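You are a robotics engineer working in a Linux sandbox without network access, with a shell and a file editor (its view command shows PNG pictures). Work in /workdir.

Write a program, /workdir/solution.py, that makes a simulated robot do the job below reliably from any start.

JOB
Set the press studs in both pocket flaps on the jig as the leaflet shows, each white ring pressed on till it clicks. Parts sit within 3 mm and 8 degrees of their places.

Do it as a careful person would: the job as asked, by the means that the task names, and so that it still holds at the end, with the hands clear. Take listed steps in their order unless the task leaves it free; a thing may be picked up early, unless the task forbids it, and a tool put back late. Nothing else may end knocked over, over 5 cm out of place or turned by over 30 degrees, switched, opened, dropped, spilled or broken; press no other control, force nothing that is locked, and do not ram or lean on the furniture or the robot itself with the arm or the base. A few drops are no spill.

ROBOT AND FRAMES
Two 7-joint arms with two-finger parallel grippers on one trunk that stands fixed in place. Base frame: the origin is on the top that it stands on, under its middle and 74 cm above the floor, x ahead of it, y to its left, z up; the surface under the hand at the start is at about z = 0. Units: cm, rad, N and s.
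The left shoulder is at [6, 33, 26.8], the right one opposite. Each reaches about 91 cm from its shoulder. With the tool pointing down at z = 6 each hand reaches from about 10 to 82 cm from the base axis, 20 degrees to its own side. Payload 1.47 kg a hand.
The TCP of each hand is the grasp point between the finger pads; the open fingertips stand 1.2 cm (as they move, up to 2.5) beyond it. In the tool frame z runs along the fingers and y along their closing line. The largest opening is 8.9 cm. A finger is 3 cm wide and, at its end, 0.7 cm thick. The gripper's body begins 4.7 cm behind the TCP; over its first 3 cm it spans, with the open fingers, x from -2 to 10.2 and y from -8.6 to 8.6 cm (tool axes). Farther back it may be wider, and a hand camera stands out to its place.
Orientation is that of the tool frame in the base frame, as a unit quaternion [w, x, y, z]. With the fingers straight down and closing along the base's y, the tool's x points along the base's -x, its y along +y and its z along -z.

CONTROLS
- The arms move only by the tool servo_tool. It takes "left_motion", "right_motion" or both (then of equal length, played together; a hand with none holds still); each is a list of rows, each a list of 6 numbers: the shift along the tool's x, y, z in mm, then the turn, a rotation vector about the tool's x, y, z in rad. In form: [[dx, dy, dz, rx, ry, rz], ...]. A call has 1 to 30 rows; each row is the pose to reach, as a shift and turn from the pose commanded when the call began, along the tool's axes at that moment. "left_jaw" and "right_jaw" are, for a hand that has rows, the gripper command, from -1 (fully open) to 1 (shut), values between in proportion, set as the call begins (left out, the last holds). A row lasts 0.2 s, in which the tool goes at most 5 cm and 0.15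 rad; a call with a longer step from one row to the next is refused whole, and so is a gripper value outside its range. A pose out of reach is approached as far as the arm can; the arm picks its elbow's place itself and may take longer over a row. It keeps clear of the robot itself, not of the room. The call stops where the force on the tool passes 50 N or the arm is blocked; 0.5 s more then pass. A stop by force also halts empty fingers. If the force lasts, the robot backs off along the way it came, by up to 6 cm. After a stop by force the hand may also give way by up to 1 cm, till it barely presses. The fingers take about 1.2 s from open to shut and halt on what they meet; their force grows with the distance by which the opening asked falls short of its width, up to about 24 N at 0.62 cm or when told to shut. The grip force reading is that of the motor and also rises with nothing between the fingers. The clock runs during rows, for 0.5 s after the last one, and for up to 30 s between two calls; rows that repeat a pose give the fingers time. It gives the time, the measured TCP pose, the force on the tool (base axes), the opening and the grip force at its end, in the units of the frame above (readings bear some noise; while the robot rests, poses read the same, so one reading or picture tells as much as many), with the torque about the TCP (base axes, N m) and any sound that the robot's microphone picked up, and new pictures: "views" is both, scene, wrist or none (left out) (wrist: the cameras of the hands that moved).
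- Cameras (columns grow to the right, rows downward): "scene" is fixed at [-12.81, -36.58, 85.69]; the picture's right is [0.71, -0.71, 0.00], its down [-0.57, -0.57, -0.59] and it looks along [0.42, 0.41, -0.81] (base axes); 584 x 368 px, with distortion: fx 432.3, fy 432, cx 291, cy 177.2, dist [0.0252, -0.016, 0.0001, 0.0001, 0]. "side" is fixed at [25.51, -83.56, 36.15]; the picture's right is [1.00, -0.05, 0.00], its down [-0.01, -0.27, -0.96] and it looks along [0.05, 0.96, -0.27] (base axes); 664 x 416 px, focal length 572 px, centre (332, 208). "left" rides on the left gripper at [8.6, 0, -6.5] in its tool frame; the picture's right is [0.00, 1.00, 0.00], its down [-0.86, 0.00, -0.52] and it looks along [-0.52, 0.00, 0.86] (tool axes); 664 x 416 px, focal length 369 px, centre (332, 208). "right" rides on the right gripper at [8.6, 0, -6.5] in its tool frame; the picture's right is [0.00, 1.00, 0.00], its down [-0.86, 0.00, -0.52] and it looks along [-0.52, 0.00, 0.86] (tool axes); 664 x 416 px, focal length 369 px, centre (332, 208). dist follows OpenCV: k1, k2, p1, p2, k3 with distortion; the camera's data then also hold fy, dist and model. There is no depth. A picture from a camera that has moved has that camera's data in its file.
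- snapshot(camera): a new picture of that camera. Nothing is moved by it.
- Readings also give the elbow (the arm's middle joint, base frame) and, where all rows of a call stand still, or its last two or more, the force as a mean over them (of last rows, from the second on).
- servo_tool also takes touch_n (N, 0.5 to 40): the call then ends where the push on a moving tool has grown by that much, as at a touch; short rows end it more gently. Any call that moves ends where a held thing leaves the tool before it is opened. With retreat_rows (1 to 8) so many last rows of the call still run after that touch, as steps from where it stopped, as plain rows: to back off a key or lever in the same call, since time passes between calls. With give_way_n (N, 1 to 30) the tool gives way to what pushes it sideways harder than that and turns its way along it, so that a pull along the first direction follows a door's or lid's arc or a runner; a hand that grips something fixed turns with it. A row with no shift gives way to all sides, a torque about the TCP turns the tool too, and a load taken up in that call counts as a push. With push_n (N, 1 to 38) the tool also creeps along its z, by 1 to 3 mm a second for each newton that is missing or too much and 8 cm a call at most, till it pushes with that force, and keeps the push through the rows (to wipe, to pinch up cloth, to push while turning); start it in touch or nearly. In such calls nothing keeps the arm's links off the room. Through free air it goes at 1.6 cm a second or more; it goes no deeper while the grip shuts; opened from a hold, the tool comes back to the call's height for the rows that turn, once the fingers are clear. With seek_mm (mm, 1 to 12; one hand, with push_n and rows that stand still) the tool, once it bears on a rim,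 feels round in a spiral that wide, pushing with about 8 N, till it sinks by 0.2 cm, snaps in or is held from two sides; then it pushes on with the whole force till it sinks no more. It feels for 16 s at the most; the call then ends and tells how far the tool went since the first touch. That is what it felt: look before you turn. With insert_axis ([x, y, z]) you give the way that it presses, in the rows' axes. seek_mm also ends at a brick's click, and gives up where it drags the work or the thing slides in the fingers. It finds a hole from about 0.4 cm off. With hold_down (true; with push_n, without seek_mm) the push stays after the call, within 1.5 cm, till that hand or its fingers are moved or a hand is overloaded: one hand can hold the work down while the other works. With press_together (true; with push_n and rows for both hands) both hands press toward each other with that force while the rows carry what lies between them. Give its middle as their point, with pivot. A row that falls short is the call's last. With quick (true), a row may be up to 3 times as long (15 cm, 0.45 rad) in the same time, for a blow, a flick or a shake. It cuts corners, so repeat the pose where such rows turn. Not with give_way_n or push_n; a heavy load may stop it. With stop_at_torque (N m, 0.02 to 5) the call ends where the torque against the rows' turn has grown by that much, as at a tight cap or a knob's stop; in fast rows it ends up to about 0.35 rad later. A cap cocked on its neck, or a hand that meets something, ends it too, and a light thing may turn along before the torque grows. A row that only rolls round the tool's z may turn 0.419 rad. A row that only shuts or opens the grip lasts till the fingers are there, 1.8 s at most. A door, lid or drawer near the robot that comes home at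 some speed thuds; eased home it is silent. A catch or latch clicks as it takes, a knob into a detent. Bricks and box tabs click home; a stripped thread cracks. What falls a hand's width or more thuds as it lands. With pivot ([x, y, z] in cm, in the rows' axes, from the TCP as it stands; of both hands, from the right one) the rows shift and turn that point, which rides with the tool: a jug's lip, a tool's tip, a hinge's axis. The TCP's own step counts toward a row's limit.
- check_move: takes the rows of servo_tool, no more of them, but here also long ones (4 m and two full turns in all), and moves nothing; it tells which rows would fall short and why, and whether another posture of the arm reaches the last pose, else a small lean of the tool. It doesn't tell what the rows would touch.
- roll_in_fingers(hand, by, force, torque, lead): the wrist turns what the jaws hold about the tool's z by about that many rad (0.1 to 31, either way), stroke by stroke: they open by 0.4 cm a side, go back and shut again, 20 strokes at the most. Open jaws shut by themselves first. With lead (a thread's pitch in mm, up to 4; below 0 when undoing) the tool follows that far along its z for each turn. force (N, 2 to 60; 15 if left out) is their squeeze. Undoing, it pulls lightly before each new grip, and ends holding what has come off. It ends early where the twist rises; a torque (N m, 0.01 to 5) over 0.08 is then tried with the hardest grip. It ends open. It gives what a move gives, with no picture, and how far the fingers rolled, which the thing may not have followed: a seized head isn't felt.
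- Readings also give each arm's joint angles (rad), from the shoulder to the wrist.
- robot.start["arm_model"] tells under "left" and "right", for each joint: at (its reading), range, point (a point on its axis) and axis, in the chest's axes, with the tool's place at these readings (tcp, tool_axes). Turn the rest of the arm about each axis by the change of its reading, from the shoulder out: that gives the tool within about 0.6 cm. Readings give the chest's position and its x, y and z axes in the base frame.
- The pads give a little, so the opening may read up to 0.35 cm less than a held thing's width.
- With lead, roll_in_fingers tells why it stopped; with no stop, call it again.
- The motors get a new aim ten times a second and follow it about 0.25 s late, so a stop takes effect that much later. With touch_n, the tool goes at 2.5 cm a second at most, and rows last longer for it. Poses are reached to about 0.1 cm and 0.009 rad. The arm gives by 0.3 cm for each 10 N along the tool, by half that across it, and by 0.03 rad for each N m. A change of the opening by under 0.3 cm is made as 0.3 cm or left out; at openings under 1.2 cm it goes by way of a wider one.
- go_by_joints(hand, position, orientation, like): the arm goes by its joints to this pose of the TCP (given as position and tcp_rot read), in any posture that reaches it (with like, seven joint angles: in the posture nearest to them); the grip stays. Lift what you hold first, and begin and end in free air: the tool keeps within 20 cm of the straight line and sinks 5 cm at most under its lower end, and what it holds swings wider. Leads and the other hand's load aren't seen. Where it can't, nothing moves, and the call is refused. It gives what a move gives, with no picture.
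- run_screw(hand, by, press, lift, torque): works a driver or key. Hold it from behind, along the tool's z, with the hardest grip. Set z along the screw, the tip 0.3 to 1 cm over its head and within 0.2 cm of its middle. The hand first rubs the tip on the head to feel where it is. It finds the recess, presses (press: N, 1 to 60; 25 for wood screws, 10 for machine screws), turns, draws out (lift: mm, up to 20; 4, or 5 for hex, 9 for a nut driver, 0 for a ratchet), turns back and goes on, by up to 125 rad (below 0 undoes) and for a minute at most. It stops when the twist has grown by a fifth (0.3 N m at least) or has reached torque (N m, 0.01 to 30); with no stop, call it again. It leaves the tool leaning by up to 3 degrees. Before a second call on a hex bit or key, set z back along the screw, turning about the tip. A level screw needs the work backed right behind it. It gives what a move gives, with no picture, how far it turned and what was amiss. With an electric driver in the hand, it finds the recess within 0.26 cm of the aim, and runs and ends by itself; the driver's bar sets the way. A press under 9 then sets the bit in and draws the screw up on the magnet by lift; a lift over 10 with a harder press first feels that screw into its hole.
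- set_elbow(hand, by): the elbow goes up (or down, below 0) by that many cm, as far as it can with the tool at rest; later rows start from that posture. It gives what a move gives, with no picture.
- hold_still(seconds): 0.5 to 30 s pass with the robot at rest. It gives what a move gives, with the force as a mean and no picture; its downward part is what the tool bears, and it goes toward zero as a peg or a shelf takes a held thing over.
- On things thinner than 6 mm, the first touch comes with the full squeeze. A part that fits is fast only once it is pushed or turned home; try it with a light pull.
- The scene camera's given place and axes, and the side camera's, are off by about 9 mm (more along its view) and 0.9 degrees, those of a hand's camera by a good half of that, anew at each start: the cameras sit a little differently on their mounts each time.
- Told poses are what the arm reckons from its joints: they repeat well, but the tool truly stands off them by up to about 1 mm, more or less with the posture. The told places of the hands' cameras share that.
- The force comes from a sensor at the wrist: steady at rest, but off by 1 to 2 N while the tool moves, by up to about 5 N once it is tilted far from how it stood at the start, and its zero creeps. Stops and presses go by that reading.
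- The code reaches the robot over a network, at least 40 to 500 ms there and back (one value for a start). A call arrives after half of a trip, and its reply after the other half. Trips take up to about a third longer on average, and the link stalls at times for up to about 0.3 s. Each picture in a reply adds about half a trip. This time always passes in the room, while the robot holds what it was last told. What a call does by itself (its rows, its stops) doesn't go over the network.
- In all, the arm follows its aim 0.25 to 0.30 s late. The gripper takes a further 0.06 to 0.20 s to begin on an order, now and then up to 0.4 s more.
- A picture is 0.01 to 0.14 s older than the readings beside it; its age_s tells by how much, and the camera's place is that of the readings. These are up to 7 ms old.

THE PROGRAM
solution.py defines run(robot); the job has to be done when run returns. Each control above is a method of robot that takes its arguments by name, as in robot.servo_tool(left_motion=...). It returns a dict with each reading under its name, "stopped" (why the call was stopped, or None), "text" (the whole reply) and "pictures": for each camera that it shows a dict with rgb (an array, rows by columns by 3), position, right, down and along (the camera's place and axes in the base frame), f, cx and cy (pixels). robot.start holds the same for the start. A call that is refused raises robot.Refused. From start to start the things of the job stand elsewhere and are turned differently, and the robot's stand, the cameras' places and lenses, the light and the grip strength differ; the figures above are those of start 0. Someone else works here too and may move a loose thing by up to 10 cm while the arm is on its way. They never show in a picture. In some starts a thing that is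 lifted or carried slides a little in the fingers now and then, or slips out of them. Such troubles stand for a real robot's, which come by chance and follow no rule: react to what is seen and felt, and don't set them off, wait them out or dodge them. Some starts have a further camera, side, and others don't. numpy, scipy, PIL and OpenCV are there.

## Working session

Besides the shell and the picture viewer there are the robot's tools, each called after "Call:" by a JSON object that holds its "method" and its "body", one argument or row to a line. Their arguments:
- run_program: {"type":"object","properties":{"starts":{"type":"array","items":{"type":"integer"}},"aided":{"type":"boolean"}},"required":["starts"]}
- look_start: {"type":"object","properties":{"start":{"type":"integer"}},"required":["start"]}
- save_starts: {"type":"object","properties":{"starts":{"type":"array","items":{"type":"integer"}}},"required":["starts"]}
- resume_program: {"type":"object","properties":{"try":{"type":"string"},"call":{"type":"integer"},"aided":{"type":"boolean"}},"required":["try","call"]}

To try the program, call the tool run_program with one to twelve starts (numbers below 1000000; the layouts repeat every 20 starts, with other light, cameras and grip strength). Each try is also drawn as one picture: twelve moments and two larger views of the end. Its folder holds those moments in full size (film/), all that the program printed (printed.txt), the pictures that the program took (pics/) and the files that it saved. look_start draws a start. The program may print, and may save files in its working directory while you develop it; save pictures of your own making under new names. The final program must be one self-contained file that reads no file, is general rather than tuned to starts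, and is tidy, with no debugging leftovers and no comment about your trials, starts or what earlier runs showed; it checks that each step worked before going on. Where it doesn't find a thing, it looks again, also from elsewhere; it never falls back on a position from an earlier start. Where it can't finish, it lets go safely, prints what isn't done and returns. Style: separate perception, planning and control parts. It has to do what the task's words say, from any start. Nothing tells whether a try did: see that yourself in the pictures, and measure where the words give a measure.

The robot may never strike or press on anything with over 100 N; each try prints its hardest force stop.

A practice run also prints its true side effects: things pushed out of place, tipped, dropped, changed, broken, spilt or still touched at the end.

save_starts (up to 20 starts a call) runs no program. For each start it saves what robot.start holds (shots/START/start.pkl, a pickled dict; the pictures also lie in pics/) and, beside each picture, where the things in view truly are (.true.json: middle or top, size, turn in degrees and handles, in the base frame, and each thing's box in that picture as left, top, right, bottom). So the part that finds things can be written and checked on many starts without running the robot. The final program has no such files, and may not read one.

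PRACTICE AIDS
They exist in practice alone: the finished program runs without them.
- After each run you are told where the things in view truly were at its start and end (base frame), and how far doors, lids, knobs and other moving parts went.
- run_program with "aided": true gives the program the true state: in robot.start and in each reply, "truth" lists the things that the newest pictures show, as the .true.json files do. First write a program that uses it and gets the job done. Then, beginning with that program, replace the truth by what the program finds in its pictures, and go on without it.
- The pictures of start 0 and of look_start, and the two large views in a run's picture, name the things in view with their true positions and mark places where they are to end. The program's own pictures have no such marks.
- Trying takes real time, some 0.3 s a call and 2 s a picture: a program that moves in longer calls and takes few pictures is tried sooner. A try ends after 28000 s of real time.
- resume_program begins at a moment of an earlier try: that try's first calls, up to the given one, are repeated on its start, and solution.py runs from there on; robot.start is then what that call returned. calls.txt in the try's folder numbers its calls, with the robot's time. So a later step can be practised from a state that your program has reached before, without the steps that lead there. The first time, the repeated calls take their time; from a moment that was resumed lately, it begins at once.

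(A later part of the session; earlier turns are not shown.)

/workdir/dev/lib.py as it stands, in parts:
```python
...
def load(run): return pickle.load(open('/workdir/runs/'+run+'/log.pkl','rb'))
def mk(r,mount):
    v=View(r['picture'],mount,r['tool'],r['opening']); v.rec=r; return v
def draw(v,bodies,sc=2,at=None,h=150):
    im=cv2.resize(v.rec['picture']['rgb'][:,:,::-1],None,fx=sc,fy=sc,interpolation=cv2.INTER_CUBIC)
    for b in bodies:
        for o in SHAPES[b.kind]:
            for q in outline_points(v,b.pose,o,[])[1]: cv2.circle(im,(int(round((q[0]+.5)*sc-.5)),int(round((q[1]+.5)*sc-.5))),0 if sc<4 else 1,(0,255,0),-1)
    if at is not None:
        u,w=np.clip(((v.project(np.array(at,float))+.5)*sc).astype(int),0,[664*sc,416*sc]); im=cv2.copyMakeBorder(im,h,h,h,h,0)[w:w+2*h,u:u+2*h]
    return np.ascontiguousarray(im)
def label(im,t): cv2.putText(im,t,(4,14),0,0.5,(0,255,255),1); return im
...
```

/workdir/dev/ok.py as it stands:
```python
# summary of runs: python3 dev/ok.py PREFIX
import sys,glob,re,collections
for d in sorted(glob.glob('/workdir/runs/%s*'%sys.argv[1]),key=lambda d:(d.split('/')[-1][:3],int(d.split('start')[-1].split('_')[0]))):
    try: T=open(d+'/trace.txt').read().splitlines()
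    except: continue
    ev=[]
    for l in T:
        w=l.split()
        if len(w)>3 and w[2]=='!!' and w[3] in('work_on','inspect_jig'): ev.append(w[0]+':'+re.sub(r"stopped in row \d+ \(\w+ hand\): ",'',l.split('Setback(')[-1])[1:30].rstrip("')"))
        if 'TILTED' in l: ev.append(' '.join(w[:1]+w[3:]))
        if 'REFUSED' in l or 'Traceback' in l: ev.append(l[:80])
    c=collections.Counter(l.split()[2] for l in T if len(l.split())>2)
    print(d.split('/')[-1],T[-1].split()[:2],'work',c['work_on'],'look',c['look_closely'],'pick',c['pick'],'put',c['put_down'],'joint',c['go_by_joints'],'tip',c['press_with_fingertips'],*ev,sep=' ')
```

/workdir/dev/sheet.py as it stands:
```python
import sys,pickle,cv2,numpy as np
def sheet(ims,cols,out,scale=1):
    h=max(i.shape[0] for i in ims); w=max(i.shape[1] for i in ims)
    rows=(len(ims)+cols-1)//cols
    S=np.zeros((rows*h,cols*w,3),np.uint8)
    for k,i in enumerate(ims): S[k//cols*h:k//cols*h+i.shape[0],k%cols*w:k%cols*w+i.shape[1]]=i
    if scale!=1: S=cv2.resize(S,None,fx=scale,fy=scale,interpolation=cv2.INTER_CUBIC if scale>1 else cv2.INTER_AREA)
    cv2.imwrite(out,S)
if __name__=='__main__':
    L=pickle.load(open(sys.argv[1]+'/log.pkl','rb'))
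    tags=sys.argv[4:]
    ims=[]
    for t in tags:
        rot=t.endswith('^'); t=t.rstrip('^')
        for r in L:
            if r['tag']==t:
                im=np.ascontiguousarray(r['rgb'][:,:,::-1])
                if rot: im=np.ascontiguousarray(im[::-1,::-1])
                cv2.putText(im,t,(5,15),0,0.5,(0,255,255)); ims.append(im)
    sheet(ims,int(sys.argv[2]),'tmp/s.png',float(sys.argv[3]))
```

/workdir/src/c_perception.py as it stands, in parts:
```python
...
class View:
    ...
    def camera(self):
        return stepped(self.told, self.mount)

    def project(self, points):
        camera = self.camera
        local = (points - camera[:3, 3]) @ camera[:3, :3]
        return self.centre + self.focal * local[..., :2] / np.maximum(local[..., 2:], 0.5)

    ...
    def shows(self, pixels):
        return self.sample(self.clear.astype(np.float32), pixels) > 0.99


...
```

```bash
cd /workdir; cat src/f_job.py; cat dev/dbg.py dev/build.sh
```

```text
# ======================================================================================================
# The job
# ======================================================================================================

MOST_ROUNDS = 40
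MOST_SETBACKS_IN_A_ROW = 8
TOUCH = 3.0
LOOK_OPENING = {'cap': 1.6, 'ring': 3.0, 'flap': 7.2}
LOOK_HEIGHT = {'cap': 8.0, 'ring': 7.5, 'flap': 11.0}
SEAT_TOLERANCE = {'cap': (0.2, 0.3, 0.17), 'flap': (0.3, 0.35, 0.07)}
SEAT_SLACK = {'cap': (0.2, 0.2, 0.1, 0.1, 0.1, 0), 'ring': (0.2, 0.2, 0.3, 0.1, 0.1, 0),
              'flap': (0.2, 0.2, 0.3, 0.05, 0.05, 0.05)}
HELD_SLACK = {'cap': (0.05, 0.05, 0.4, 0, 0.03, 0), 'ring': (0.1, 0.05, 0.4, 0, 0.05, 0),
              'flap': (0.1, 0.5, 0.3, 0.1, 0.03, 0.03)}


class Slot:
    """A place on the jig that is to take a cap, a flap or a ring."""

    def __init__(self, kind, x, y):
        self.kind, self.row, self.done = kind, x, False
        self.local = make_pose((x - FLAP_HOLES * (kind == 'flap'), y, SEAT_HEIGHT[kind]))
        side = '' if kind == 'flap' else ' left' if y > 0 else ' right'
        self.name = f"the {'far' if x == max(DIE_ROWS) else 'near'}{side} {kind}"


class Job:
    def __init__(self, robot):
        self.arms = {side: Arm(robot, side) for side in SIDES}
        self.arm = self.arms['right']
        self.jig = None
        self.caps = [Slot('cap', *die) for die in DIES]
        self.flaps = [Slot('flap', x, 0) for x in DIE_ROWS]
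        self.rings = [Slot('ring', *die) for die in DIES]
        self.slots = self.caps + self.flaps + self.rings
        self.loose = []
        self.jig_views = []
        self.held, self.grasp = None, None

    # --- The course of the job ---

    def do(self):
        self.arms['left'].move_by_joints(park_pose('left'))
        self.arm.move_by_joints(survey_pose('right', BENCH_STATIONS[0], 0))
        setbacks = 0
        for _ in range(MOST_ROUNDS):
            try:
                self.free_hand()
                self.inspect_jig()
                slot = next((slot for slot in self.slots if not slot.done), None)
                if slot is None:
                    return
                self.work_on(slot)
                setbacks = 0
            except Setback as setback:
                print(f'Trying again: {setback}')
                setbacks += 1
                if setbacks >= MOST_SETBACKS_IN_A_ROW:
                    return

    def work_on(self, slot):
        if slot.kind == 'ring' and self.ring_on_prong(slot):
            self.press_with_fingertips(slot)
            return
        self.fetch(slot.kind)
        {'cap': self.seat_cap, 'flap': self.lay_flap, 'ring': self.set_ring}[slot.kind](slot)

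    def withdraw(self):
        try:
            self.free_hand()
        except Setback:
            self.arm.feel(shifted(self.arm.aim, (0, 0, -self.arm.aim[2, 3])), TOUCH, 0.3)
            self.let_go()
        self.arm.rise(SURVEY_HEIGHT)

    # --- Getting about ---

    def seat(self, slot):
        return self.jig @ slot.local

    def seated(self, *kinds):
        return [Body(slot.kind, self.seat(slot)) for slot in self.slots if slot.done and slot.kind in kinds]

    def site(self, without=None):
        things = [thing for thing in self.loose if without is None or thing is not nearest(
            [other for other in self.loose if other.kind == without.kind], without.position, 4)]
        return Site(self.jig, things + self.seated(*SPOTTERS))

    def travel(self, goal, opening=None):
        """Goes to a pose at a safe height. A wide turn is made over the jig, where there is room for it."""
        arm = self.arm
        arm.rise(CARRY_HEIGHT)
        rolls = [wrist_roll(arm.side, tool[:3, 3], yaw_of(tool)) for tool in (arm.aim, goal)]
        if self.jig is not None and abs(rolls[1] - rolls[0]) > 1:
            path, _, _ = arc_path(arm.side, arm.aim, goal, rolls[0])
            site, points = self.site(), gripper_points(arm.opening)
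            if any(site.clearance(apply(path(share), points)) < 0.8 for share in np.linspace(0.1, 0.9, 17)):
                hub = np.r_[self.jig[:2, 3], max(arm.aim[2, 3], goal[2, 3]) + 2]
                for roll in np.clip(rolls, -EASY_ROLL, EASY_ROLL):
                    arm.move(tool_pose(hub, yaw_for_roll(arm.side, hub, roll)))
        arm.move(goal, opening)

    def straighten_at(self, goal):
        """Goes to a pose high over the jig, and there back into the upright posture if the arm has left it."""
        arm = self.arm
        arm.rise(CARRY_HEIGHT)
        if arm.reaches(goal):
            self.travel(goal, LOOK_OPENING['cap'])
        if arm.twisted or distance(arm.aim[:3, 3], goal[:3, 3]) > 1:
            arm.rise(goal[2, 3])
            arm.move_by_joints(goal)

    def use(self, side):
        """Makes that arm the working one, with the other out of its way."""
        if side == self.arm.side:
            return
        self.travel(view_pose(self.arm.side, self.jig[:3, 3], SIDES[self.arm.side], 0, 22))
        self.arm.move_by_joints(park_pose(self.arm.side))
        self.arm = self.arms[side]
        self.arm.move_by_joints(view_pose(side, self.jig[:3, 3], SIDES[side], 0, 22))
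        self.view_jig()

    # --- Looking at the jig ---

    def find_jig(self):
        for *place, yaw in BENCH_STATIONS:
            station = survey_pose(self.arm.side, place, yaw)
            if self.arm.reaches(station):
                self.travel(station, LOOK_OPENING['cap'])
                view = self.arm.look()
                pose = spot_jig(view)
                if pose is not None:
                    return refind('jig', pose, [view], JIG_SLACK).pose
        raise Setback('the jig was not found')

    def view_jig(self):
        """Takes views of the jig and updates its pose. An arm's first views also calibrate its camera."""
        arm = self.arm
        if self.jig is None:
            self.jig = self.find_jig()
        for plan in [INSPECTION_VIEWS] * arm.calibrated + [CALIBRATION_VIEWS]:
            tools = [view_pose(arm.side, self.jig[:3, 3], yaw_of(self.jig) + SIDES[arm.side] * turn, beyond, height)
                     for turn, beyond, height in plan]
            if turning_cost(arm.side, tools[-1], arm.aim) < turning_cost(arm.side, tools[0], arm.aim):
                tools.reverse()
            self.straighten_at(tools[0])
            views = []
            for tool in tools:
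                self.travel(tool, LOOK_OPENING['cap'])
                views.append(arm.look())
            jig = Body('jig', self.jig, JIG_SLACK)
            flaps = [Body('flap', flap.pose, (1, 1, 0, 0, 0, 0.1)) for flap in self.seated('flap')]
            fit([jig] + flaps, views, (8, 4, 3, 2) if plan is INSPECTION_VIEWS else (32, 24, 16, 10, 6, 4, 3, 2),
                self.seated('ring'), None if arm.calibrated else arm.mount)
            if jig.support > 0.65:
                self.jig, arm.calibrated = jig.pose, True
                return views
        if not any(arm.calibrated for arm in self.arms.values()):
            self.jig = None
        raise Setback('the jig was not seen clearly')

    def sits(self, slot, views):
        seat = self.seat(slot)
        thing = refind(slot.kind, seat, views, SEAT_SLACK[slot.kind])
        miss = pose_step(seat, thing.pose)
        sizes = np.hypot(*miss[:2]), abs(miss[2]), np.linalg.norm(miss[3:])
        return thing.support > 0.55 and np.less(sizes, SEAT_TOLERANCE[slot.kind]).all()

    def prong(self, ring_slot, views, covers=()):
        """The prong that stands through the flap there, or None."""
        cap = self.caps[self.rings.index(ring_slot)]
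        prong = refind('prong', self.seat(cap), views, (0.15, 0.15, 0, 0, 0, 0), 5, covers)
        return prong if prong.support > 0.5 and distance(prong.position, self.seat(cap)[:3, 3]) < 0.3 else None

    def inspect_jig(self):
        """Updates which slots are filled. A ring counts once it has clicked; it and its flap hide the cap."""
        views = self.view_jig()
        for flap in self.flaps:
            studs = [(cap, ring) for cap, ring in zip(self.caps, self.rings) if cap.row == flap.row]
            flap.done = self.sits(flap, views) and (
                flap.done or all(ring.done or self.prong(ring, views) for _, ring in studs))
            for cap, ring in studs:
                cap.done = ring.done or flap.done or self.sits(cap, views)
        self.jig_views = views

    def ring_on_prong(self, slot):
        seat = self.seat(slot)
        ring = refind('ring', shifted(seat, (0, 0, 0.2)), self.jig_views, SEAT_SLACK['ring'], 8)
        miss = pose_step(seat, ring.pose)
        return ring.support > 0.55 and np.hypot(*miss[:2]) < 0.2 and miss[2] < 0.6 and tilt_of(ring.pose) < 0.25

    # --- Finding and taking loose things ---

    def spot_loose(self, view):
        """The loose things in a view, each at the height of what it seems to lie on."""
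        site, things = Site(self.jig, self.seated('flap')), []
        for kind, spotter in SPOTTERS.items():
            for thing in spotter(view, BOARD_TOP + UNDERSIDE[kind]):
                pixel = view.project(thing.position)
                points = [view.at_height(pixel, z + UNDERSIDE[kind]) for z in np.arange(4.2, -0.05, -0.1)]
                lying = [point for point, z in zip(points, site.height(np.array(points)))
                         if point[2] - UNDERSIDE[kind] < z + 0.05]
                thing.pose[:3, 3] = lying[0]
                if kind == 'flap' and thing.position[2] < 2.4:
                    thing.pose[:3, 3] = view.at_height(pixel, 2.4)
                if site.may_hold(thing.position) and not nearest(self.seated(kind), thing.position,
                                                                 3 if kind == 'flap' else 1):
                    things.append(thing)
        return things

    def search(self, kind):
        """Yields loose things of a kind from one station after the other, those on the jig first."""
        for x, y, yaw in JIG_STATIONS:
            station = survey_pose(self.arm.side, apply(self.jig, (x, y, 0)), yaw)
            if not self.arm.reaches(station):
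                continue
            self.travel(station, LOOK_OPENING['cap'])
            self.loose = self.spot_loose(self.arm.look())
            things = [thing for thing in self.loose if thing.kind == kind]
            yield from sorted(things, key=lambda thing: (sides_for(thing.position)[0] != self.arm.side,
                                                         distance(thing.position, self.jig[:3, 3])))

    def look_closely(self, rough):
        """Measures a spotted thing from two directions, and tries further ones where it doesn't show."""
        arm, kind, place = self.arm, rough.kind, rough.position
        taken, views, spots = [], [], []
        while len(taken) < 4 and len(taken) - len(views) < 2:
            tools = plan_looks(self.site(), arm.side, arm.aim, place, LOOK_HEIGHT[kind], LOOK_OPENING[kind], taken)
            tool = next((tool for tool in tools if arm.reaches(tool)), None)
            if tool is None:
                break
            self.travel(tool, LOOK_OPENING[kind])
            taken.append(arm.look())
            spot = nearest(SPOTTERS[kind](taken[-1], place[2]), place, 6 if kind == 'flap' else 2.5)
            if spot is not None:
                views.append(taken[-1])
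                spots.append(spot)
                thing = measure(spots[-2:], views[-2:]) if len(views) > 1 else None
                if thing is not None:
                    return thing
        return None

    def fetch(self, kind):
        """Ends with a thing of that kind upright in the hand."""
        tried = []
        for rough in self.search(kind):
            if nearest(tried, rough.position, 1) is None:
                tried.append(rough)
                thing = self.take(rough)
                if thing is not None and not is_upright(thing):
                    thing = self.take(self.put_down())
                if thing is not None and is_upright(thing):
                    return
                self.free_hand()
        raise Setback(f'no {kind} could be taken')

    def take(self, rough):
        """Picks a spotted thing up with whichever arm can; returns it as it lay, or None if it wasn't there."""
        for side in sides_for(rough.position):
            self.use(side)
            thing = self.look_closely(rough)
            if thing is None:
                return None
            for grasp in plan_grasps(self.site(without=thing), side, self.arm.aim, thing)[:25]:
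                if self.arm.reaches(at_least(grasp.tool, self.above(thing)), grasp.tool):
                    return thing if self.pick(thing, grasp) else None
        raise Setback(f'there is no room to take a {rough.kind}')

    @staticmethod
    def above(thing):
        return max(CARRY_HEIGHT, thing.position[2] + 7)

    def pick(self, thing, grasp):
        """Takes a last look, then grips and lifts. Tells whether the thing was still there."""
        arm = self.arm
        self.travel(at_least(grasp.tool, self.above(thing)), grasp.opening)
        again = refind(thing.kind, thing.pose, [arm.look()], (0.1, 0.1, 0.03, 0, 0, 0))
        if again.support < 0.5:
            return False
        tool = shifted(grasp.tool, (again.position - thing.position) * [1, 1, 0])
        if arm.feel(tool, 5.0, 0.4) and arm.pose[2, 3] > tool[2, 3] + 0.2:
            raise Setback(f'the fingers met something beside the {thing.kind}')
        arm.set_fingers(grasp.squeeze)
        grip = np.linalg.solve(arm.pose, again.pose)
        if thing.kind != 'flap' and is_upright(thing):
            grip = tool_pose(grip[:3, 3], 0)
        grip[1, 3] = 0
        self.held, self.grasp = Body(thing.kind, grip), grasp
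        self.loose = [other for other in self.loose if distance(other.position, thing.position) > 1.5]
        self.check_hold()
        arm.rise(self.above(thing))
        self.check_hold()
        return True

    def holding(self):
        return self.held is not None and -0.17 < self.arm.opening - self.grasp.width < 0.3

    def check_hold(self):
        if not self.holding():
            raise Setback(f'the {self.held.kind} is not in the fingers')

    def let_go(self):
        self.arm.set_fingers(self.grasp.width + 0.9)
        self.held = None
        self.arm.rise(CARRY_HEIGHT)

    def put_down(self):
        """Sets the held thing on a free place, a flap on free rails; returns it as it should lie there."""
        arm, kind, grip = self.arm, self.held.kind, self.held.pose
        if kind == 'flap':
            homes = [self.jig @ make_pose((x, y, 2.42)) for x, y in FLAP_RAILS]
            others = [thing for thing in self.loose if thing.kind == 'flap']
            tools = [tool_for(home, grip) for home in homes if nearest(others, home[:3, 3], 10) is None]
        else:
            tools = plan_set_downs(self.site(), arm.side, arm.aim, kind, grip, self.grasp.width + 0.9)
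        for tool in tools[:25]:
            if arm.reaches(at_least(tool, CARRY_HEIGHT), tool):
                self.travel(at_least(tool, CARRY_HEIGHT))
                arm.move(shifted(tool, (0, 0, 1)))
                arm.feel(tool, TOUCH)
                self.let_go()
                place = apply(tool, grip[:3, 3])
                place[2] = Site(self.jig).height(place)[0] + UNDERSIDE[kind]
                return Body(kind, level_pose(place))
        raise Setback(f'there is no place to put the {kind} down')

    def free_hand(self):
        if self.holding():
            self.put_down()
        elif self.held is not None:
            self.let_go()

    # --- Putting things in their slots ---

    def carry_over(self, slot, yaw):
        """Brings the held thing over its slot and measures how it now sits in the fingers; returns that view."""
        arm, seat = self.arm, self.seat(slot)
        tool = tool_pose(seat[:3, 3], yaw) @ make_pose(-self.held.pose[:3, 3])
        self.travel(at_least(tool, CARRY_HEIGHT))
        self.check_hold()
        view = arm.look()
        thing = refind(slot.kind, view.tool @ self.held.pose, [view], HELD_SLACK[slot.kind], 12)
        if thing.support < 0.4:
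            raise Setback(f'the {slot.kind} is not seen in the fingers as it was taken')
        self.held.pose = np.linalg.solve(view.tool, thing.pose)
        return view

    def lower_to(self, tool, start, beyond):
        """Lowers from so far above that pose till a touch; returns how high above the pose the tool ends."""
        self.arm.move(shifted(tool, (0, 0, start)))
        self.arm.feel(shifted(tool, (0, 0, -beyond)), TOUCH)
        return self.arm.pose[2, 3] - tool[2, 3]

    def level_tool(self, position):
        """The tool, turned as it is, with the held thing at that position."""
        return tool_pose(position, yaw_of(self.arm.aim)) @ make_pose(-self.held.pose[:3, 3])

    def seat_cap(self, slot):
        seat = self.seat(slot)[:3, 3]
        self.carry_over(slot, easy_yaw(self.arm.side, seat, yaw_of(self.jig)))
        self.lower_to(self.level_tool(seat), 0.8, 0.4)
        self.let_go()

    def lay_flap(self, slot):
        seat = self.seat(slot)
        self.carry_over(slot, yaw_of(tool_for(seat, self.held.pose)))
        self.lower_to(tool_for(seat, self.held.pose), 1.6, 0.1)
        self.let_go()

    def set_ring(self, slot):
        arm, seat = self.arm, self.seat(slot)[:3, 3]
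        yaw = easy_yaw(arm.side, seat, yaw_of(arm.aim))
        for _ in range(3):
            view = self.carry_over(slot, yaw)
            prong = self.prong(slot, [view], [Body('ring', view.tool @ self.held.pose)])
            if prong is None:
                raise Setback('the prong is not seen under the ring')
            tool = self.level_tool((*prong.position[:2], seat[2]))
            if self.lower_to(tool, 1.4, 0.2) < 0.6:
                slot.done = arm.press(20, 30)
                self.let_go()
                return
        raise Setback('the ring does not go over the prong')

    def press_with_fingertips(self, slot):
        arm, top = self.arm, self.seat(slot)[:3, 3] + [0, 0, RING_HALF]
        tool = pinch(top, easy_yaw(arm.side, top, yaw_of(arm.aim)), 0, 0, 0, 0)
        self.travel(at_least(tool, CARRY_HEIGHT), 0)
        self.lower_to(tool, 1.2, 0.3)
        slot.done = arm.press(25, 36)
        arm.rise(CARRY_HEIGHT)
        if not slot.done:
            raise Setback(f'{slot.name} did not click')


def run(robot):
    job = Job(robot)
    try:
        job.do()
    finally:
        job.withdraw()
    missing = [slot.name for slot in job.slots if not slot.done]
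    print('Not done: ' + ', '.join(missing) if missing else 'All four press studs are set.')


# ---- development tracing ----
import pickle as _pk, traceback as _tb
np.set_printoptions(precision=2, suppress=True, linewidth=200)
_LOG, _TR, _ST = [], [], dict(depth=0, calls=0, clock=0, truth=None, tag='', job=None)
def _t(*a): _TR.append('%3d %5.0f ' % (_ST['calls'], _ST['clock']) + ' ' * _ST['depth'] + ' '.join(map(str, a)))
def _f(x):
    if isinstance(x, Body): return '<%s %s yaw %.0f tilt %.1f sup %.2f>' % (x.kind, x.position, np.degrees(yaw_of(x.pose)), np.degrees(tilt_of(x.pose)), x.support)
    if isinstance(x, Slot): return x.name
    if isinstance(x, Grasp): return '<grasp %s open %.1f cost %.1f>' % (_f(x.tool), x.opening, x.cost)
    if isinstance(x, View): return 'v%d' % x.index
    if isinstance(x, np.ndarray) and x.shape == (4, 4): return '%s y%.0f l%.0f' % (x[:3, 3], np.degrees(yaw_of(x)), np.degrees(lean_of(x)) if x[2, 2] < 0.5 else 0)
    if isinstance(x, (list, tuple)): return '[' + ' '.join(_f(e) for e in x[:6]) + ']'
    if isinstance(x, float): return '%.2f' % x
    return str(x)
def _trace(owner, name, quiet=False):
    fn = owner[name] if isinstance(owner, dict) else getattr(owner, name)
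    def w(*a, **k):
        args = ' '.join(_f(x) for x in a if not isinstance(x, (Job, Arm)))
        if not quiet: _t(name, args); _ST['depth'] += 1; old = _ST['tag']; _ST['tag'] = name
        try:
            r = fn(*a, **k)
        except Exception as e:
            _t('!!', name, repr(e)); raise
        finally:
            if not quiet: _ST['depth'] -= 1; _ST['tag'] = old
        if quiet: _t(name, args, '->', _f(r))
        elif r is not None: _t(' ->', _f(r))
        if name == 'inspect_jig': _t(' state', ''.join(s.kind[0] if s.done else '-' for s in a[0].slots), 'jig', _f(a[0].jig), 'mount', (a[0].arm.mount * [1, 1, 1, 100, 100, 100]))
        if name in ('carry_over', 'pick') and a[0].held is not None: _t(' grip', a[0].held.position, 'axis', a[0].held.pose[:3, 2])
        return r
    if isinstance(owner, dict): owner[name] = w
    else: setattr(owner, name, w)
for _n in 'work_on withdraw use find_jig inspect_jig look_closely fetch take pick put_down carry_over lower_to press_with_fingertips let_go'.split(): _trace(Job, _n)
_trace(Job, 'spot_loose', True)
_fit0 = fit
def refind(kind, pose, views, slack, reach=6, covers=(), _r=refind):
    b = _r(kind, pose, views, slack, reach, covers)
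    if b.support > 0.25 or _ST['tag'] != 'inspect_jig': _t('refind', _f(views), _f(b), 'step', pose_step(pose, b.pose))
    _LOG[views[-1].index].setdefault('bodies', []).append((b.kind, b.pose, b.support))
    return b
def fit(bodies, views, reaches, covers=(), mount=None):
    _fit0(bodies, views, reaches, covers, mount)
    if bodies[0].kind == 'jig' and len(views) > 1: _t('fit', _f(views), _f(bodies))
def _look(self, _l=Arm.look):
    v = _l(self); v.index = len(_LOG); r = _ST['snap']
    _LOG.append(dict(picture=dict(r['pictures'][self.side]), tool=v.tool, opening=self.opening, side=self.side, truth=r.get('truth'), tag=_ST['tag'], mount=self.mount, call=_ST['calls']))
    if r.get('truth') and _ST['tag'] in ('carry_over', 'pick'):
        T = [t for t in r['truth'] if t['name'].split()[-1] in ('cap', 'ring', 'flap') and distance(t['centre'], v.tool[:3, 3]) < 2.5]
        _t('truth', [(t['name'].split()[-1], t['centre'], t['tilt'], apply(np.linalg.inv(v.tool), np.array(t['centre']) - [0, 0, .45 * t['name'].endswith('cap')])) for t in T if t['centre'][2] > 4.4 or _ST['tag'] == 'pick'])
    for t in r.get('truth') or []:
        if t['name'].split()[-1] in ('cap', 'ring', 'flap') and t['tilt'] > 4 and _ST['tag'] in ('look_closely', 'fetch') and (key := (t['name'], *np.round(t['centre']))) not in _ST.setdefault('seen', set()):
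            _ST['seen'].add(key); _t('TILTED', t['name'].split()[-1], t['centre'], t['tilt'])
    return v
Arm.look = _look
def _inject(fn, k):
    job = _ST['job']; h = 'left' if 'left_motion' in k else 'right'; rows = k[h + '_motion']
    if job.held is None or len(k) > 1 or len(rows) < 5 or _ST['tag'] not in ('pick', 'carry_over') or not _DROPS.get(job.held.kind): return fn(**k)
    if _ST['rng'].random() > (0.2 if _ST['tag'] == 'pick' else 0.55): return fn(**k)
    _DROPS[job.held.kind] -= 1
    i = int(_ST['rng'].integers(2, len(rows) - 1)); P = [make_pose(np.array(r[:3]) / 10, r[3:]) for r in rows]
    fn(**{h + '_motion': rows[:i]}); _ST['calls'] += 1
    rest = [pose_step(P[i - 1], p) * [10, 10, 10, 1, 1, 1] for p in P[i:i + 4]]
    r = dict(fn(**{h + '_motion': [x.tolist() for x in rest], h + '_jaw': 1 - 2 * (job.grasp.width + 0.7) / FULL_OPENING}))
    r['stopped'] = 'DROP ' + job.held.kind; r[h + '_opening'] = 0.0
    return r
def _init(self, robot, _i=Job.__init__):
    _i(self, robot); _ST['job'] = self; _ST['rng'] = np.random.default_rng(int(abs(robot.start['pictures']['scene']['position'][0]) * 1000) + _SEED)
Job.__init__ = _init
class _Proxy:
    def __init__(s, r): s._r = r; s.start = r.start; s.Refused = r.Refused
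    def __getattr__(s, n):
        fn = getattr(s._r, n)
        def w(**k):
            _ST['calls'] += 1
            try: r = _inject(fn, k) if n == 'servo_tool' else fn(**k)
            except s._r.Refused as e:
                _t('REFUSED', n, str(e)[:200]); raise
            if n == 'snapshot': _ST['snap'] = r
            elif n == 'check_move':
                if 'every row' not in r['text']: _t('check:', r['text'][:150].replace('\n', ' '))
            else:
                _ST['clock'] = r['clock']; h = k.get('hand') or ('left' if 'left_motion' in k else 'right')
                _ST.setdefault('joints', []).append((_ST['calls'], h, r[h + '_position'], r[h + '_elbow'], r[h + '_joint angles']))
                if r['stopped'] or r.get('heard') or 'push_n' in k or n != 'servo_tool' or len(k[h + '_motion']) == 1:
                    _t(n, h, r[h + '_position'], 'F', r[h + '_contact_force'], 'w', r[h + '_opening'], r[h + '_grasp_force'], 'el', r[h + '_elbow'], np.round(r[h + '_joint angles'], 1) if n != 'servo_tool' else '', str(r['stopped'])[:110], r.get('heard') or '')
            return r
        return w
_run0 = run
def run(robot):
    try: _run0(_Proxy(robot))
    except Exception: _t(_tb.format_exc()); raise
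    finally:
        open('trace.txt', 'w').write('\n'.join(_TR) + '\n'); _pk.dump(dict(views=_LOG, joints=_ST.get('joints')), open('log.pkl', 'wb'))
#!/bin/bash
# build.sh final | build.sh [caps flaps rings [seed]]  (numbers of injected drops)
cd /workdir; cat src/[a-f]_*.py > solution.py
[ "$1" != final ] && { cat dev/dbg.py; echo "_DROPS = dict(cap=${1:-0}, flap=${2:-0}, ring=${3:-0}); _SEED = ${4:-0}"; } >> solution.py
python3 -B -c "import solution" && wc -l solution.py
```

```bash
cd /workdir; python3 dev/ok.py 014; cat dev/end.py dev/lib.py dev/tr.sh dev/sub.py; ls runs | tail -20
```

```text
014_start20 ['464', '707'] work 16 look 11 pick 11 put 0 joint 7 tip 0 34:DROP cap 57:DROP cap 137:DROP cap 169:DROP cap 255:DROP flap 278:DROP flap 301:DROP flap 311 flap [30.8, -4.4, 4.6] 6 335:no cap could be taken 367:no cap could be taken 399:no cap could be taken 432:no cap could be taken 464:no cap could be taken
014_start23 ['752', '1230'] work 16 look 34 pick 9 put 0 joint 4 tip 0 41:DROP cap 96:DROP cap 105 cap [29.1, -7.9, 4.1] 10 119:DROP cap 144:DROP cap 261:DROP flap 270 flap [29.4, -10.5, 3.9] 22 330:no flap could be taken 401:no flap could be taken 470:no flap could be taken 541:no flap could be taken 612:no flap could be taken 683:no flap could be taken 752:no flap could be taken
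014_start25 ['1064', '1332'] work 20 look 61 pick 13 put 0 joint 45 tip 0 33:DROP cap 56:DROP cap 83:the held thing left the tool; 106:DROP cap 127:the held thing left the tool; 197:DROP cap 325:DROP flap 374:DROP flap 383 flap [36.1, 1.6, 2.9] 16 482:no flap could be taken 597:no flap could be taken 685:no flap could be taken 773:no flap could be taken 888:no flap could be taken 976:no flap could be taken 1064:no flap could be taken
014_start33 ['507', '837'] work 18 look 20 pick 20 put 1 joint 8 tip 0 35:DROP cap 58:DROP cap 81:DROP cap 120:DROP cap 184:the cap is not seen in the fi 295:DROP flap 304 flap [40.0, 21.9, 2.1] 13 315:the flap is not in the finger 337:the flap is not in the finger 358:the flap is not in the finger
# last inspection pictures of runs
from lib import *
ims=[]
for run in sys.argv[1:]:
    L=load(run)['views']; ks=[k for k,r in enumerate(L) if r['tag']=='inspect_jig'][-2:]
    for k in ks: ims.append(label(np.ascontiguousarray(L[k]['picture']['rgb'][:330,90:570,::-1]),f'{run} v{k}'))
sheet(ims,4 if len(ims)>6 else 2,'/workdir/tmp/s.png',0.8 if len(ims)>6 else 1.0)
import sys,pickle,time,glob
sys.path.insert(0,'/workdir/dev')
from sheet import sheet
for f in ('a_head','b_model','c_perception','d_planning'): exec(compile(open(f'/workdir/src/{f}.py').read(),f'/workdir/src/{f}.py','exec'))
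np.set_printoptions(precision=3,suppress=True,linewidth=170)
def load(run): return pickle.load(open('/workdir/runs/'+run+'/log.pkl','rb'))
def mk(r,mount):
    v=View(r['picture'],mount,r['tool'],r['opening']); v.rec=r; return v
def draw(v,bodies,sc=2,at=None,h=150):
    im=cv2.resize(v.rec['picture']['rgb'][:,:,::-1],None,fx=sc,fy=sc,interpolation=cv2.INTER_CUBIC)
    for b in bodies:
        for o in SHAPES[b.kind]:
            for q in outline_points(v,b.pose,o,[])[1]: cv2.circle(im,(int(round((q[0]+.5)*sc-.5)),int(round((q[1]+.5)*sc-.5))),0 if sc<4 else 1,(0,255,0),-1)
    if at is not None:
        u,w=np.clip(((v.project(np.array(at,float))+.5)*sc).astype(int),0,[664*sc,416*sc]); im=cv2.copyMakeBorder(im,h,h,h,h,0)[w:w+2*h,u:u+2*h]
    return np.ascontiguousarray(im)
def label(im,t): cv2.putText(im,t,(4,14),0,0.5,(0,255,255),1); return im
DATA=['006_start8','006_start15']+['007_start%d'%s for s in (4,7,9,17,16,18,19,24,26)]
#!/bin/bash
# usage: tr.sh RUN from to  (call numbers)
awk -v a=$2 -v b=$3 '$1>=a && $1<=b' /workdir/runs/$1/trace.txt | sed -e 's/ yaw -\?0 tilt 0.0 sup 0.00//g' -e 's/stopped in row \([0-9]*\) ([a-z]* hand): the force on the tool changed.*/TOUCH r\1/' -e 's/ el \[[^]]*\]//' -e 's/  */ /g' | cut -c1-${4:-170}
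def sub(p,a,b):
    p='/workdir/'+p
    s=open(p).read(); assert s.count(a)==1,(p,a,s.count(a)); open(p,'w').write(s.replace(a,b))
A,B,C,D,E_,F='src/a_head.py','src/b_model.py','src/c_perception.py','src/d_planning.py','src/e_control.py','src/f_job.py'
012_start10
012_start11
012_start12
012_start13
012_start14
012_start15
012_start16
012_start17
012_start18
012_start19
012_start5
012_start6
013_start14
013_start22
013_start32
013_start39
014_start20
014_start23
014_start25
014_start33
```

```bash
cd /workdir/dev; python3 end.py 014_start20 014_start23 014_start25; ./tr.sh 014_start33 290 385 200 | head -90
```

```text
290 493 truth [('flap', [42.2, 24.5, 2.4], 0, array([ 0.02, -0.12, 7.02]))]
290 493 refind [v76] <flap [42.25 24.51 2.44] yaw 3 tilt 0.1 sup 0.92> step [ 0.01 -0.01 0. -0. 0. -0. ]
292 498 servo_tool right [42.28, 24.54, 3.99] F [-0.5, 0.8, 0.2] w 5.89 5.6 None 
293 501 -> True
293 501 grip [-0.03 0. 1.55] axis [-0. -0. -1.]
293 501 -> <flap [42.24 24.52 2.44] yaw 3 tilt 0.1 sup 0.87>
293 501 carry_over the near flap -1.57
295 504 servo_tool right [33.39, 13.89, 9.13] F [-0.6, 0.5, 0.2] w 0.0 0.1 DROP flap 
295 504 !! carry_over Setback('DROP flap')
295 504 !! work_on Setback('DROP flap')
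295 504 let_go 
296 505 servo_tool right [33.41, 13.9, 9.11] F [-0.2, 0.6, 0.2] w 6.83 0.1 None 
296 505 inspect_jig 
301 513 fit [v77 v78] [<jig [31.26 5.48 0. ] yaw 0 tilt 0.0 sup 0.83> <flap [35.68 5.51 3.74] yaw -0 tilt 0.0 sup 0.63>]
301 513 refind [v77 v78] <flap [35.64 5.51 3.89] yaw 1 tilt 1.8 sup 0.71> step [-0.04 0.03 0.15 0.02 -0.02 0.01]
301 513 refind [v77 v78] <cap [26.04 8.69 3.6 ] yaw 0 tilt 1.3 sup 1.00> step [-0.03 0.01 0.05 0.01 -0.02 0. ]
301 513 refind [v77 v78] <cap [26.08 2.32 3.59] yaw 0 tilt 2.8 sup 1.00> step [ 0.01 0.04 0.04 0.04 -0.03 -0. ]
301 513 state ccccf----- jig [31.26 5.48 0. ] y0 l0 mount [ 0.38 -0.24 -0.69 -0.51 -0.56 -0.26]
301 513 work_on the near flap
301 513 fetch flap
304 516 TILTED flap [40.0, 21.9, 2.1] 13
304 516 spot_loose v79 -> [<flap [40.18 21.76 2.4 ] yaw 1 tilt 0.0 sup 0.92> <ring [ 25.74 -15.9 1.89] yaw -0 tilt 0.0 sup 0.85> <ring [ 31.8 -15.9 1.89] yaw -0 tilt 0.0 sup 0.82> <ring [25.74 -9.92 1
304 516 take <flap [40.18 21.76 2.4 ] yaw 1 tilt 0.0 sup 0.92>
304 516 use right
304 516 look_closely <flap [40.18 21.76 2.4 ] yaw 1 tilt 0.0 sup 0.92>
310 524 -> <flap [40.08 21.89 2.15] yaw -1 tilt 12.3 sup 0.83>
311 524 pick <flap [40.08 21.89 2.15] yaw -1 tilt 12.3 sup 0.83> <grasp [39.76 22.2 4.19] y-89 l-9 open 6.6 cost 5.0>
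313 528 truth [('flap', [40.0, 21.9, 2.1], 13, array([ 0.78, -0.89, 6.98]))]
313 528 refind [v82] <flap [40.09 21.91 2.15] yaw -1 tilt 12.3 sup 0.75> step [ 0.01 0.02 0. -0. -0. -0. ]
315 534 servo_tool right [39.72, 22.25, 4.29] F [-0.9, 0.8, 2.5] w 5.64 1.7 None 
315 534 !! pick Setback('the flap is not in the fingers')
315 534 !! take Setback('the flap is not in the fingers')
315 534 !! fetch Setback('the flap is not in the fingers')
315 534 !! work_on Setback('the flap is not in the fingers')
315 534 let_go 
316 535 servo_tool right [39.72, 22.21, 4.16] F [-0.3, 0.9, 0.2] w 6.75 0.0 None 
317 537 inspect_jig 
320 543 go_by_joints right [31.65, 4.02, 14.99] F [0.0, 0.7, 0.2] w 1.59 0.1 [ 1. 0. -0. 2.2 0. 0.9 -0.9] None 
323 547 fit [v83 v84] [<jig [31.25 5.52 0. ] yaw -0 tilt 0.0 sup 0.85> <flap [35.65 5.55 3.74] yaw -0 tilt 0.0 sup 0.63>]
323 547 refind [v83 v84] <flap [35.63 5.54 3.85] yaw 1 tilt 1.9 sup 0.69> step [-0.03 0.03 0.11 0.02 -0.03 0.01]
323 547 refind [v83 v84] <cap [26.02 8.73 3.6 ] yaw -0 tilt 1.3 sup 1.00> step [-0.03 0.01 0.05 0.01 -0.02 -0. ]
323 547 refind [v83 v84] <cap [26.06 2.36 3.59] yaw 0 tilt 3.2 sup 1.00> step [ 0.02 0.04 0.04 0.05 -0.03 -0. ]
323 547 state ccccf----- jig [31.25 5.52 0. ] y-0 l0 mount [ 0.38 -0.24 -0.69 -0.51 -0.56 -0.26]
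323 547 work_on the near flap
323 547 fetch flap
326 551 spot_loose v85 -> [<flap [40.3 21.82 2.4 ] yaw 0 tilt 0.0 sup 0.92> <ring [ 25.78 -15.89 1.89] yaw -0 tilt 0.0 sup 0.85> <ring [ 31.76 -15.89 1.89] yaw -0 tilt 0.0 sup 0.85> <ring [25.78 -9.91
326 551 take <flap [40.3 21.82 2.4 ] yaw 0 tilt 0.0 sup 0.92>
326 551 use right
326 551 look_closely <flap [40.3 21.82 2.4 ] yaw 0 tilt 0.0 sup 0.92>
332 558 -> <flap [40.17 21.93 2.16] yaw -1 tilt 12.9 sup 0.89>
333 558 pick <flap [40.17 21.93 2.16] yaw -1 tilt 12.9 sup 0.89> <grasp [39.83 22.25 4.19] y-90 l-9 open 6.6 cost 5.0>
335 562 truth [('flap', [40.1, 21.9, 2.1], 13, array([ 0.75, -0.92, 6.98]))]
335 562 refind [v88] <flap [40.18 21.95 2.14] yaw -1 tilt 12.9 sup 0.79> step [ 0.01 0.03 -0.02 0. 0. 0. ]
337 568 servo_tool right [39.83, 22.26, 4.25] F [-0.5, 0.7, 0.9] w 5.67 1.0 None 
337 568 !! pick Setback('the flap is not in the fingers')
337 568 !! take Setback('the flap is not in the fingers')
337 568 !! fetch Setback('the flap is not in the fingers')
337 568 !! work_on Setback('the flap is not in the fingers')
337 568 let_go 
338 569 servo_tool right [39.84, 22.25, 4.24] F [0.1, 0.6, 0.2] w 6.75 0.1 None 
339 571 inspect_jig 
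344 579 fit [v89 v90] [<jig [31.25 5.49 0. ] yaw -0 tilt 0.0 sup 0.85> <flap [35.66 5.53 3.74] yaw -0 tilt 0.0 sup 0.64>]
344 579 refind [v89 v90] <flap [35.64 5.53 3.86] yaw 0 tilt 2.0 sup 0.70> step [-0.02 0.04 0.12 0.02 -0.03 0.01]
344 579 refind [v89 v90] <cap [26.02 8.7 3.6 ] yaw -0 tilt 1.1 sup 0.98> step [-0.03 0.01 0.05 0.01 -0.02 0. ]
344 579 refind [v89 v90] <cap [26.06 2.34 3.6 ] yaw 0 tilt 2.7 sup 1.00> step [ 0.01 0.05 0.05 0.04 -0.03 0. ]
344 579 state ccccf----- jig [31.25 5.49 0. ] y-0 l0 mount [ 0.38 -0.24 -0.69 -0.51 -0.56 -0.26]
344 579 work_on the near flap
344 579 fetch flap
347 582 spot_loose v91 -> [<flap [40.37 21.83 2.4 ] yaw 179 tilt 0.0 sup 0.92> <ring [ 25.76 -15.9 1.89] yaw -0 tilt 0.0 sup 0.87> <ring [ 31.74 -15.9 1.89] yaw -0 tilt 0.0 sup 0.82> <ring [25.76 -9.9
347 582 take <flap [40.37 21.83 2.4 ] yaw 179 tilt 0.0 sup 0.92>
347 582 use right
347 582 look_closely <flap [40.37 21.83 2.4 ] yaw 179 tilt 0.0 sup 0.92>
353 590 -> <flap [40.23 21.92 2.14] yaw -1 tilt 13.0 sup 0.86>
354 590 pick <flap [40.23 21.92 2.14] yaw -1 tilt 13.0 sup 0.86> <grasp [39.89 22.23 4.17] y-90 l-9 open 6.6 cost 5.0>
356 594 truth [('flap', [40.2, 21.9, 2.1], 13, array([ 0.76, -0.82, 6.98]))]
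356 594 refind [v94] <flap [40.25 21.94 2.14] yaw -1 tilt 13.0 sup 0.79> step [ 0.01 0.02 0. -0. -0. -0. ]
358 599 servo_tool right [39.88, 22.28, 4.23] F [-0.8, 1.1, 1.6] w 5.64 0.5 None 
358 599 !! pick Setback('the flap is not in the fingers')
358 599 !! take Setback('the flap is not in the fingers')
358 599 !! fetch Setback('the flap is not in the fingers')
358 599 !! work_on Setback('the flap is not in the fingers')
358 599 let_go 
359 600 servo_tool right [39.89, 22.24, 4.16] F [0.0, 0.3, 0.2] w 6.75 0.1 None 
360 603 inspect_jig 
363 608 go_by_joints right [31.65, 4.02, 15.01] F [-0.1, 0.8, 0.0] w 1.57 0.1 [ 1. 0. -0. 2.2 0. 0.9 -0.9] None 
366 613 fit [v95 v96] [<jig [31.24 5.48 0. ] yaw -0 tilt 0.0 sup 0.85> <flap [35.65 5.51 3.74] yaw -0 tilt 0.0 sup 0.61>]
366 613 refind [v95 v96] <flap [35.64 5.5 3.85] yaw 1 tilt 2.1 sup 0.68> step [-0.02 0.03 0.11 0.02 -0.03 0.01]
366 613 refind [v95 v96] <cap [26.02 8.69 3.59] yaw -0 tilt 1.4 sup 1.00> step [-0.03 0. 0.04 0.01 -0.02 -0. ]
366 613 refind [v95 v96] <cap [26.06 2.32 3.58] yaw -0 tilt 3.2 sup 1.00> step [ 0.01 0.04 0.03 0.05 -0.02 0. ]
366 613 state ccccf----- jig [31.24 5.48 0. ] y-0 l0 mount [ 0.38 -0.24 -0.69 -0.51 -0.56 -0.26]
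```

View /workdir/tmp/s.png

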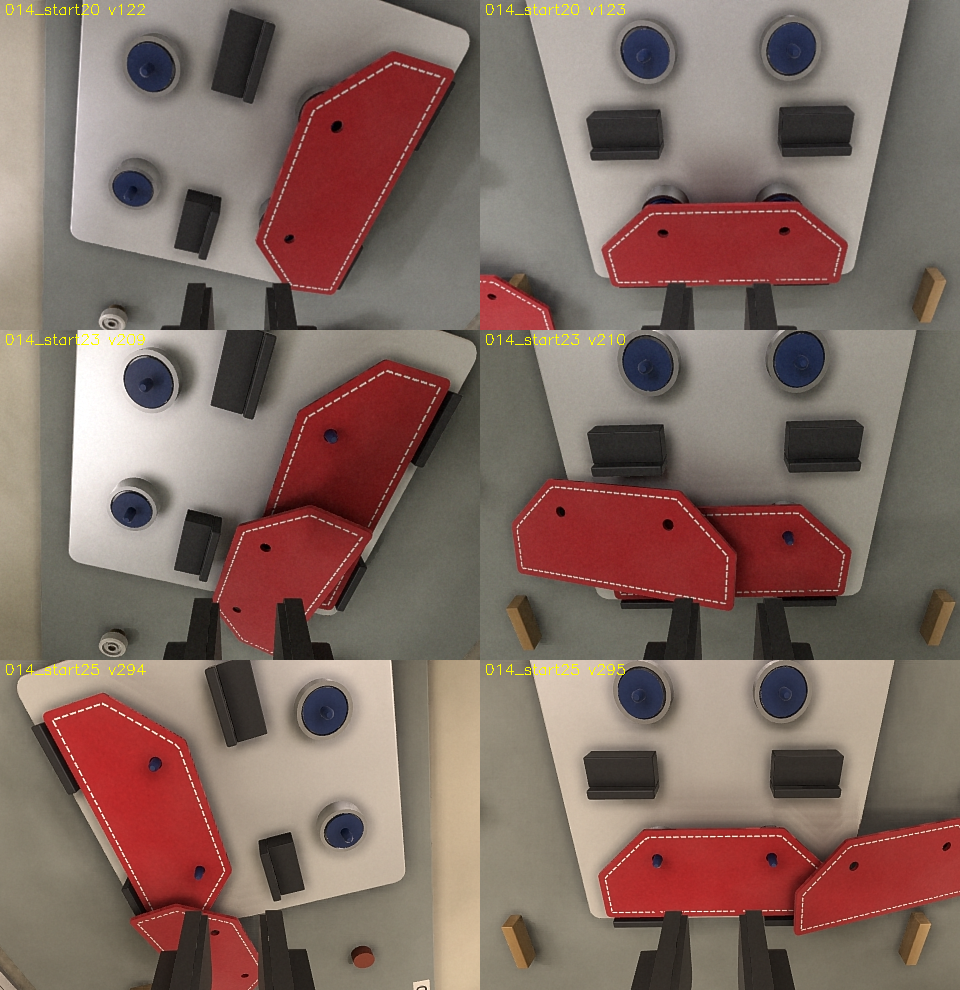

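```bash
cd /workdir/dev; cat > t7.py <<'E'
from lib import *
ims=[]
for run in ['013_start14','013_start22','013_start32','013_start39']:
    L=load(run)['views']; seen={}
    for k,r in enumerate(L):
        for t in r['truth'] or []:
            if t['name'].endswith('ring') and t['tilt']>8 and t['centre'][2]<5.6:
                key=(tuple(np.round(t['centre'])),round(t['tilt']/10))
                v=mk(r,r['mount']); p=np.array(t['centre'],float); d=np.linalg.norm(v.camera[:3,3]-p)
                if v.shows(v.project(p[None]))[0]: seen.setdefault(key,[]).append((d,k,p,t['tilt']))
    for key,l in seen.items():
        l.sort(key=lambda x:x[0]); print(run,l[0][2],l[0][3],len(l),[x[1] for x in l[:6]])
        for d,k,p,tilt in (l[0],l[len(l)//2],l[-1]):
            ims.append(label(draw(mk(L[k],L[k]['mount']),[],3,p,80),f'{run[-2:]} v{k} t{tilt} d{d:.0f}'))
sheet(ims,6,'/workdir/tmp/s.png',1.0)
E
python3 t7.py
```

```text
013_start14 [29.4 -2.   4.7] 32 56 [67, 84, 65, 97, 108, 63]
013_start22 [34.4  3.   4.7] 31 68 [67, 65, 111, 122, 88, 77]
013_start32 [31.8 -6.2  2.7] 180 68 [73, 111, 133, 89, 100, 122]
013_start39 [27.3  2.1  4.3] 180 123 [122, 121, 120, 110, 179, 134]
013_start39 [27.5  2.2  4.3] 180 2 [128, 127]
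```

View /workdir/tmp/s.png

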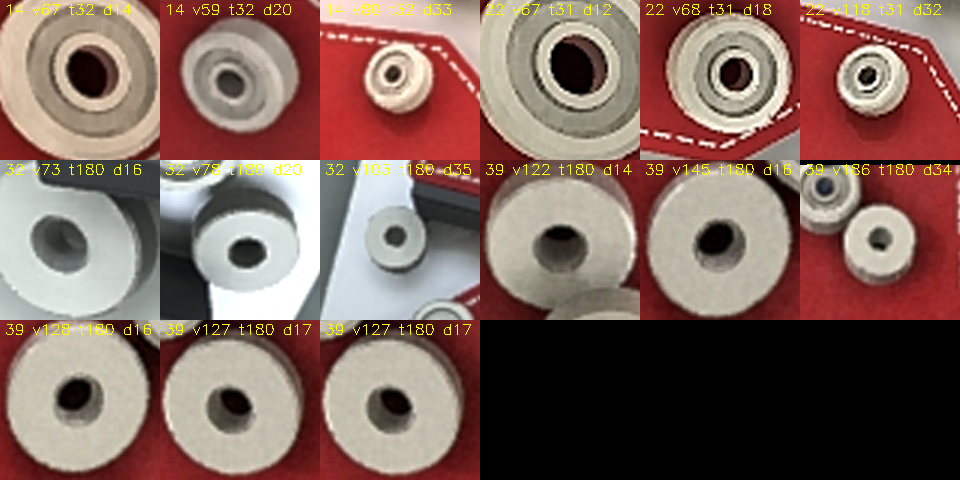

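```bash
cd /workdir; mkdir -p bak; cp -r src bak/src_0000; cd dev; cat t_meas.py; python3 - <<'E'
import pickle,glob,numpy as np
np.set_printoptions(precision=2,suppress=True,linewidth=170)
s=pickle.load(open(sorted(glob.glob('/workdir/shots/*/start.pkl'))[0],'rb'))
m=s['arm_model']['right']
print(type(m), m.keys() if hasattr(m,'keys') else len(m))
for k,v in m.items():
    if isinstance(v,list) and isinstance(v[0],dict):
        for j in v: print(j)
    else: print(k,v)
E
du -sh /workdir/runs; df -h /workdir | tail -1
```

```text
from lib import *
M=pickle.load(open('/workdir/tmp/M.pkl','rb')); ims=[]; E=[]
for run in DATA:
    D=load(run); R={r['tag']:r for r in D['views']}
    for tag,kind in [('cap%d'%i,'cap') for i in range(4)]+[('ring0','ring')]:
        if tag+'a' not in R or tag+'b' not in R: continue
        vs=[mk(R[tag+x],M[run,'r']) for x in 'ab']; t=R[tag+'a']['target']; c=np.array(t['centre'])
        sp=[nearest(SPOTTERS[kind](v,1.15 if kind=='cap' else 1.9),c,2.5) for v in vs]
        if None in sp: print(run,tag,'no spot',[s is None for s in sp]); continue
        b=measure(sp,vs)
        if b is None: print(run,tag,'None'); continue
        e=apply(b.pose,(0,0,.45 if kind=='cap' else 0))-c
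        E.append(np.r_[e,np.degrees(tilt_of(b.pose))-t['tilt'],b.support])
        if t['tilt'] or b.support<.85 or abs(e).max()>.15 or abs(E[-1][3])>6: print(run[4:],tag,'err',e.round(2),'tilt %.0f/%d'%(np.degrees(tilt_of(b.pose)),t['tilt']),'sup %.2f'%b.support)
print(len(E),np.mean(E,0),np.std(E,0))
# spotting in survey pictures
for run in DATA:
    fp=[];miss=0;n=0
    for r in load(run)['views']:
        if not r['tag'].startswith('sv') or r['side']!='right': continue
        v=mk(r,M[run,'r']); T=[t['centre'] for t in r['truth'] if t['name'].endswith('cap')]
        S=spot_caps(v,1.2)
        fp+=[s.position[:2].round().tolist() for s in S if s.position[0]<53 and min([distance(s.position,t) for t in T]+[9])>1.5]
        vis=[t for t in T if v.shows(v.project(np.array(t)+box((-1,1),(-1,1),(0,)))).all()]
        n+=len(vis); miss+=sum(nearest(S,t,1.5) is None for t in vis)
    print(run,n,'miss',miss,'fp',fp)
<class 'dict'> dict_keys(['at', 'range', 'point', 'axis', 'slides', 'tcp', 'tool_axes'])
at [1.44129, -0.41242, -0.86324, 2.08235, -0.31887, 1.34809, -2.44782]
range [[-3.05433, 3.05433], [-2.02458, 2.05949], [-3.05433, 3.05433], [-0.05236, 3.15905], [-3.05433, 3.05433], [-1.65806, 3.10669], [-3.05433, 3.05433]]
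point [[6.0, -33.0, 0.0], [6.0, -33.0, 0.0], [4.48, -44.65, 26.85], [8.84, -42.06, 28.21], [37.31, -21.51, 27.82], [37.31, -21.51, 27.82], [43.16, -16.66, 18.11]]
axis [[0.0, 0.0, 1.0], [-0.9916, 0.1292, 0.0], [-0.0518, -0.3975, 0.9162], [-0.5547, 0.7743, 0.3046], [0.7495, 0.6239, -0.2212], [-0.64, 0.7684, -0.0012], [0.0004, -0.0012, -1.0]]
slides [False, False, False, False, False, False, False]
tcp [43.17, -16.68, 3.14]
tool_axes [[-1.0, -0.0008, -0.0004], [-0.0008, 1.0, -0.0012], [0.0004, -0.0012, -1.0]]
4.4G	/workdir/runs
/dev/vda        252G  5.9G   76G   8% /
```

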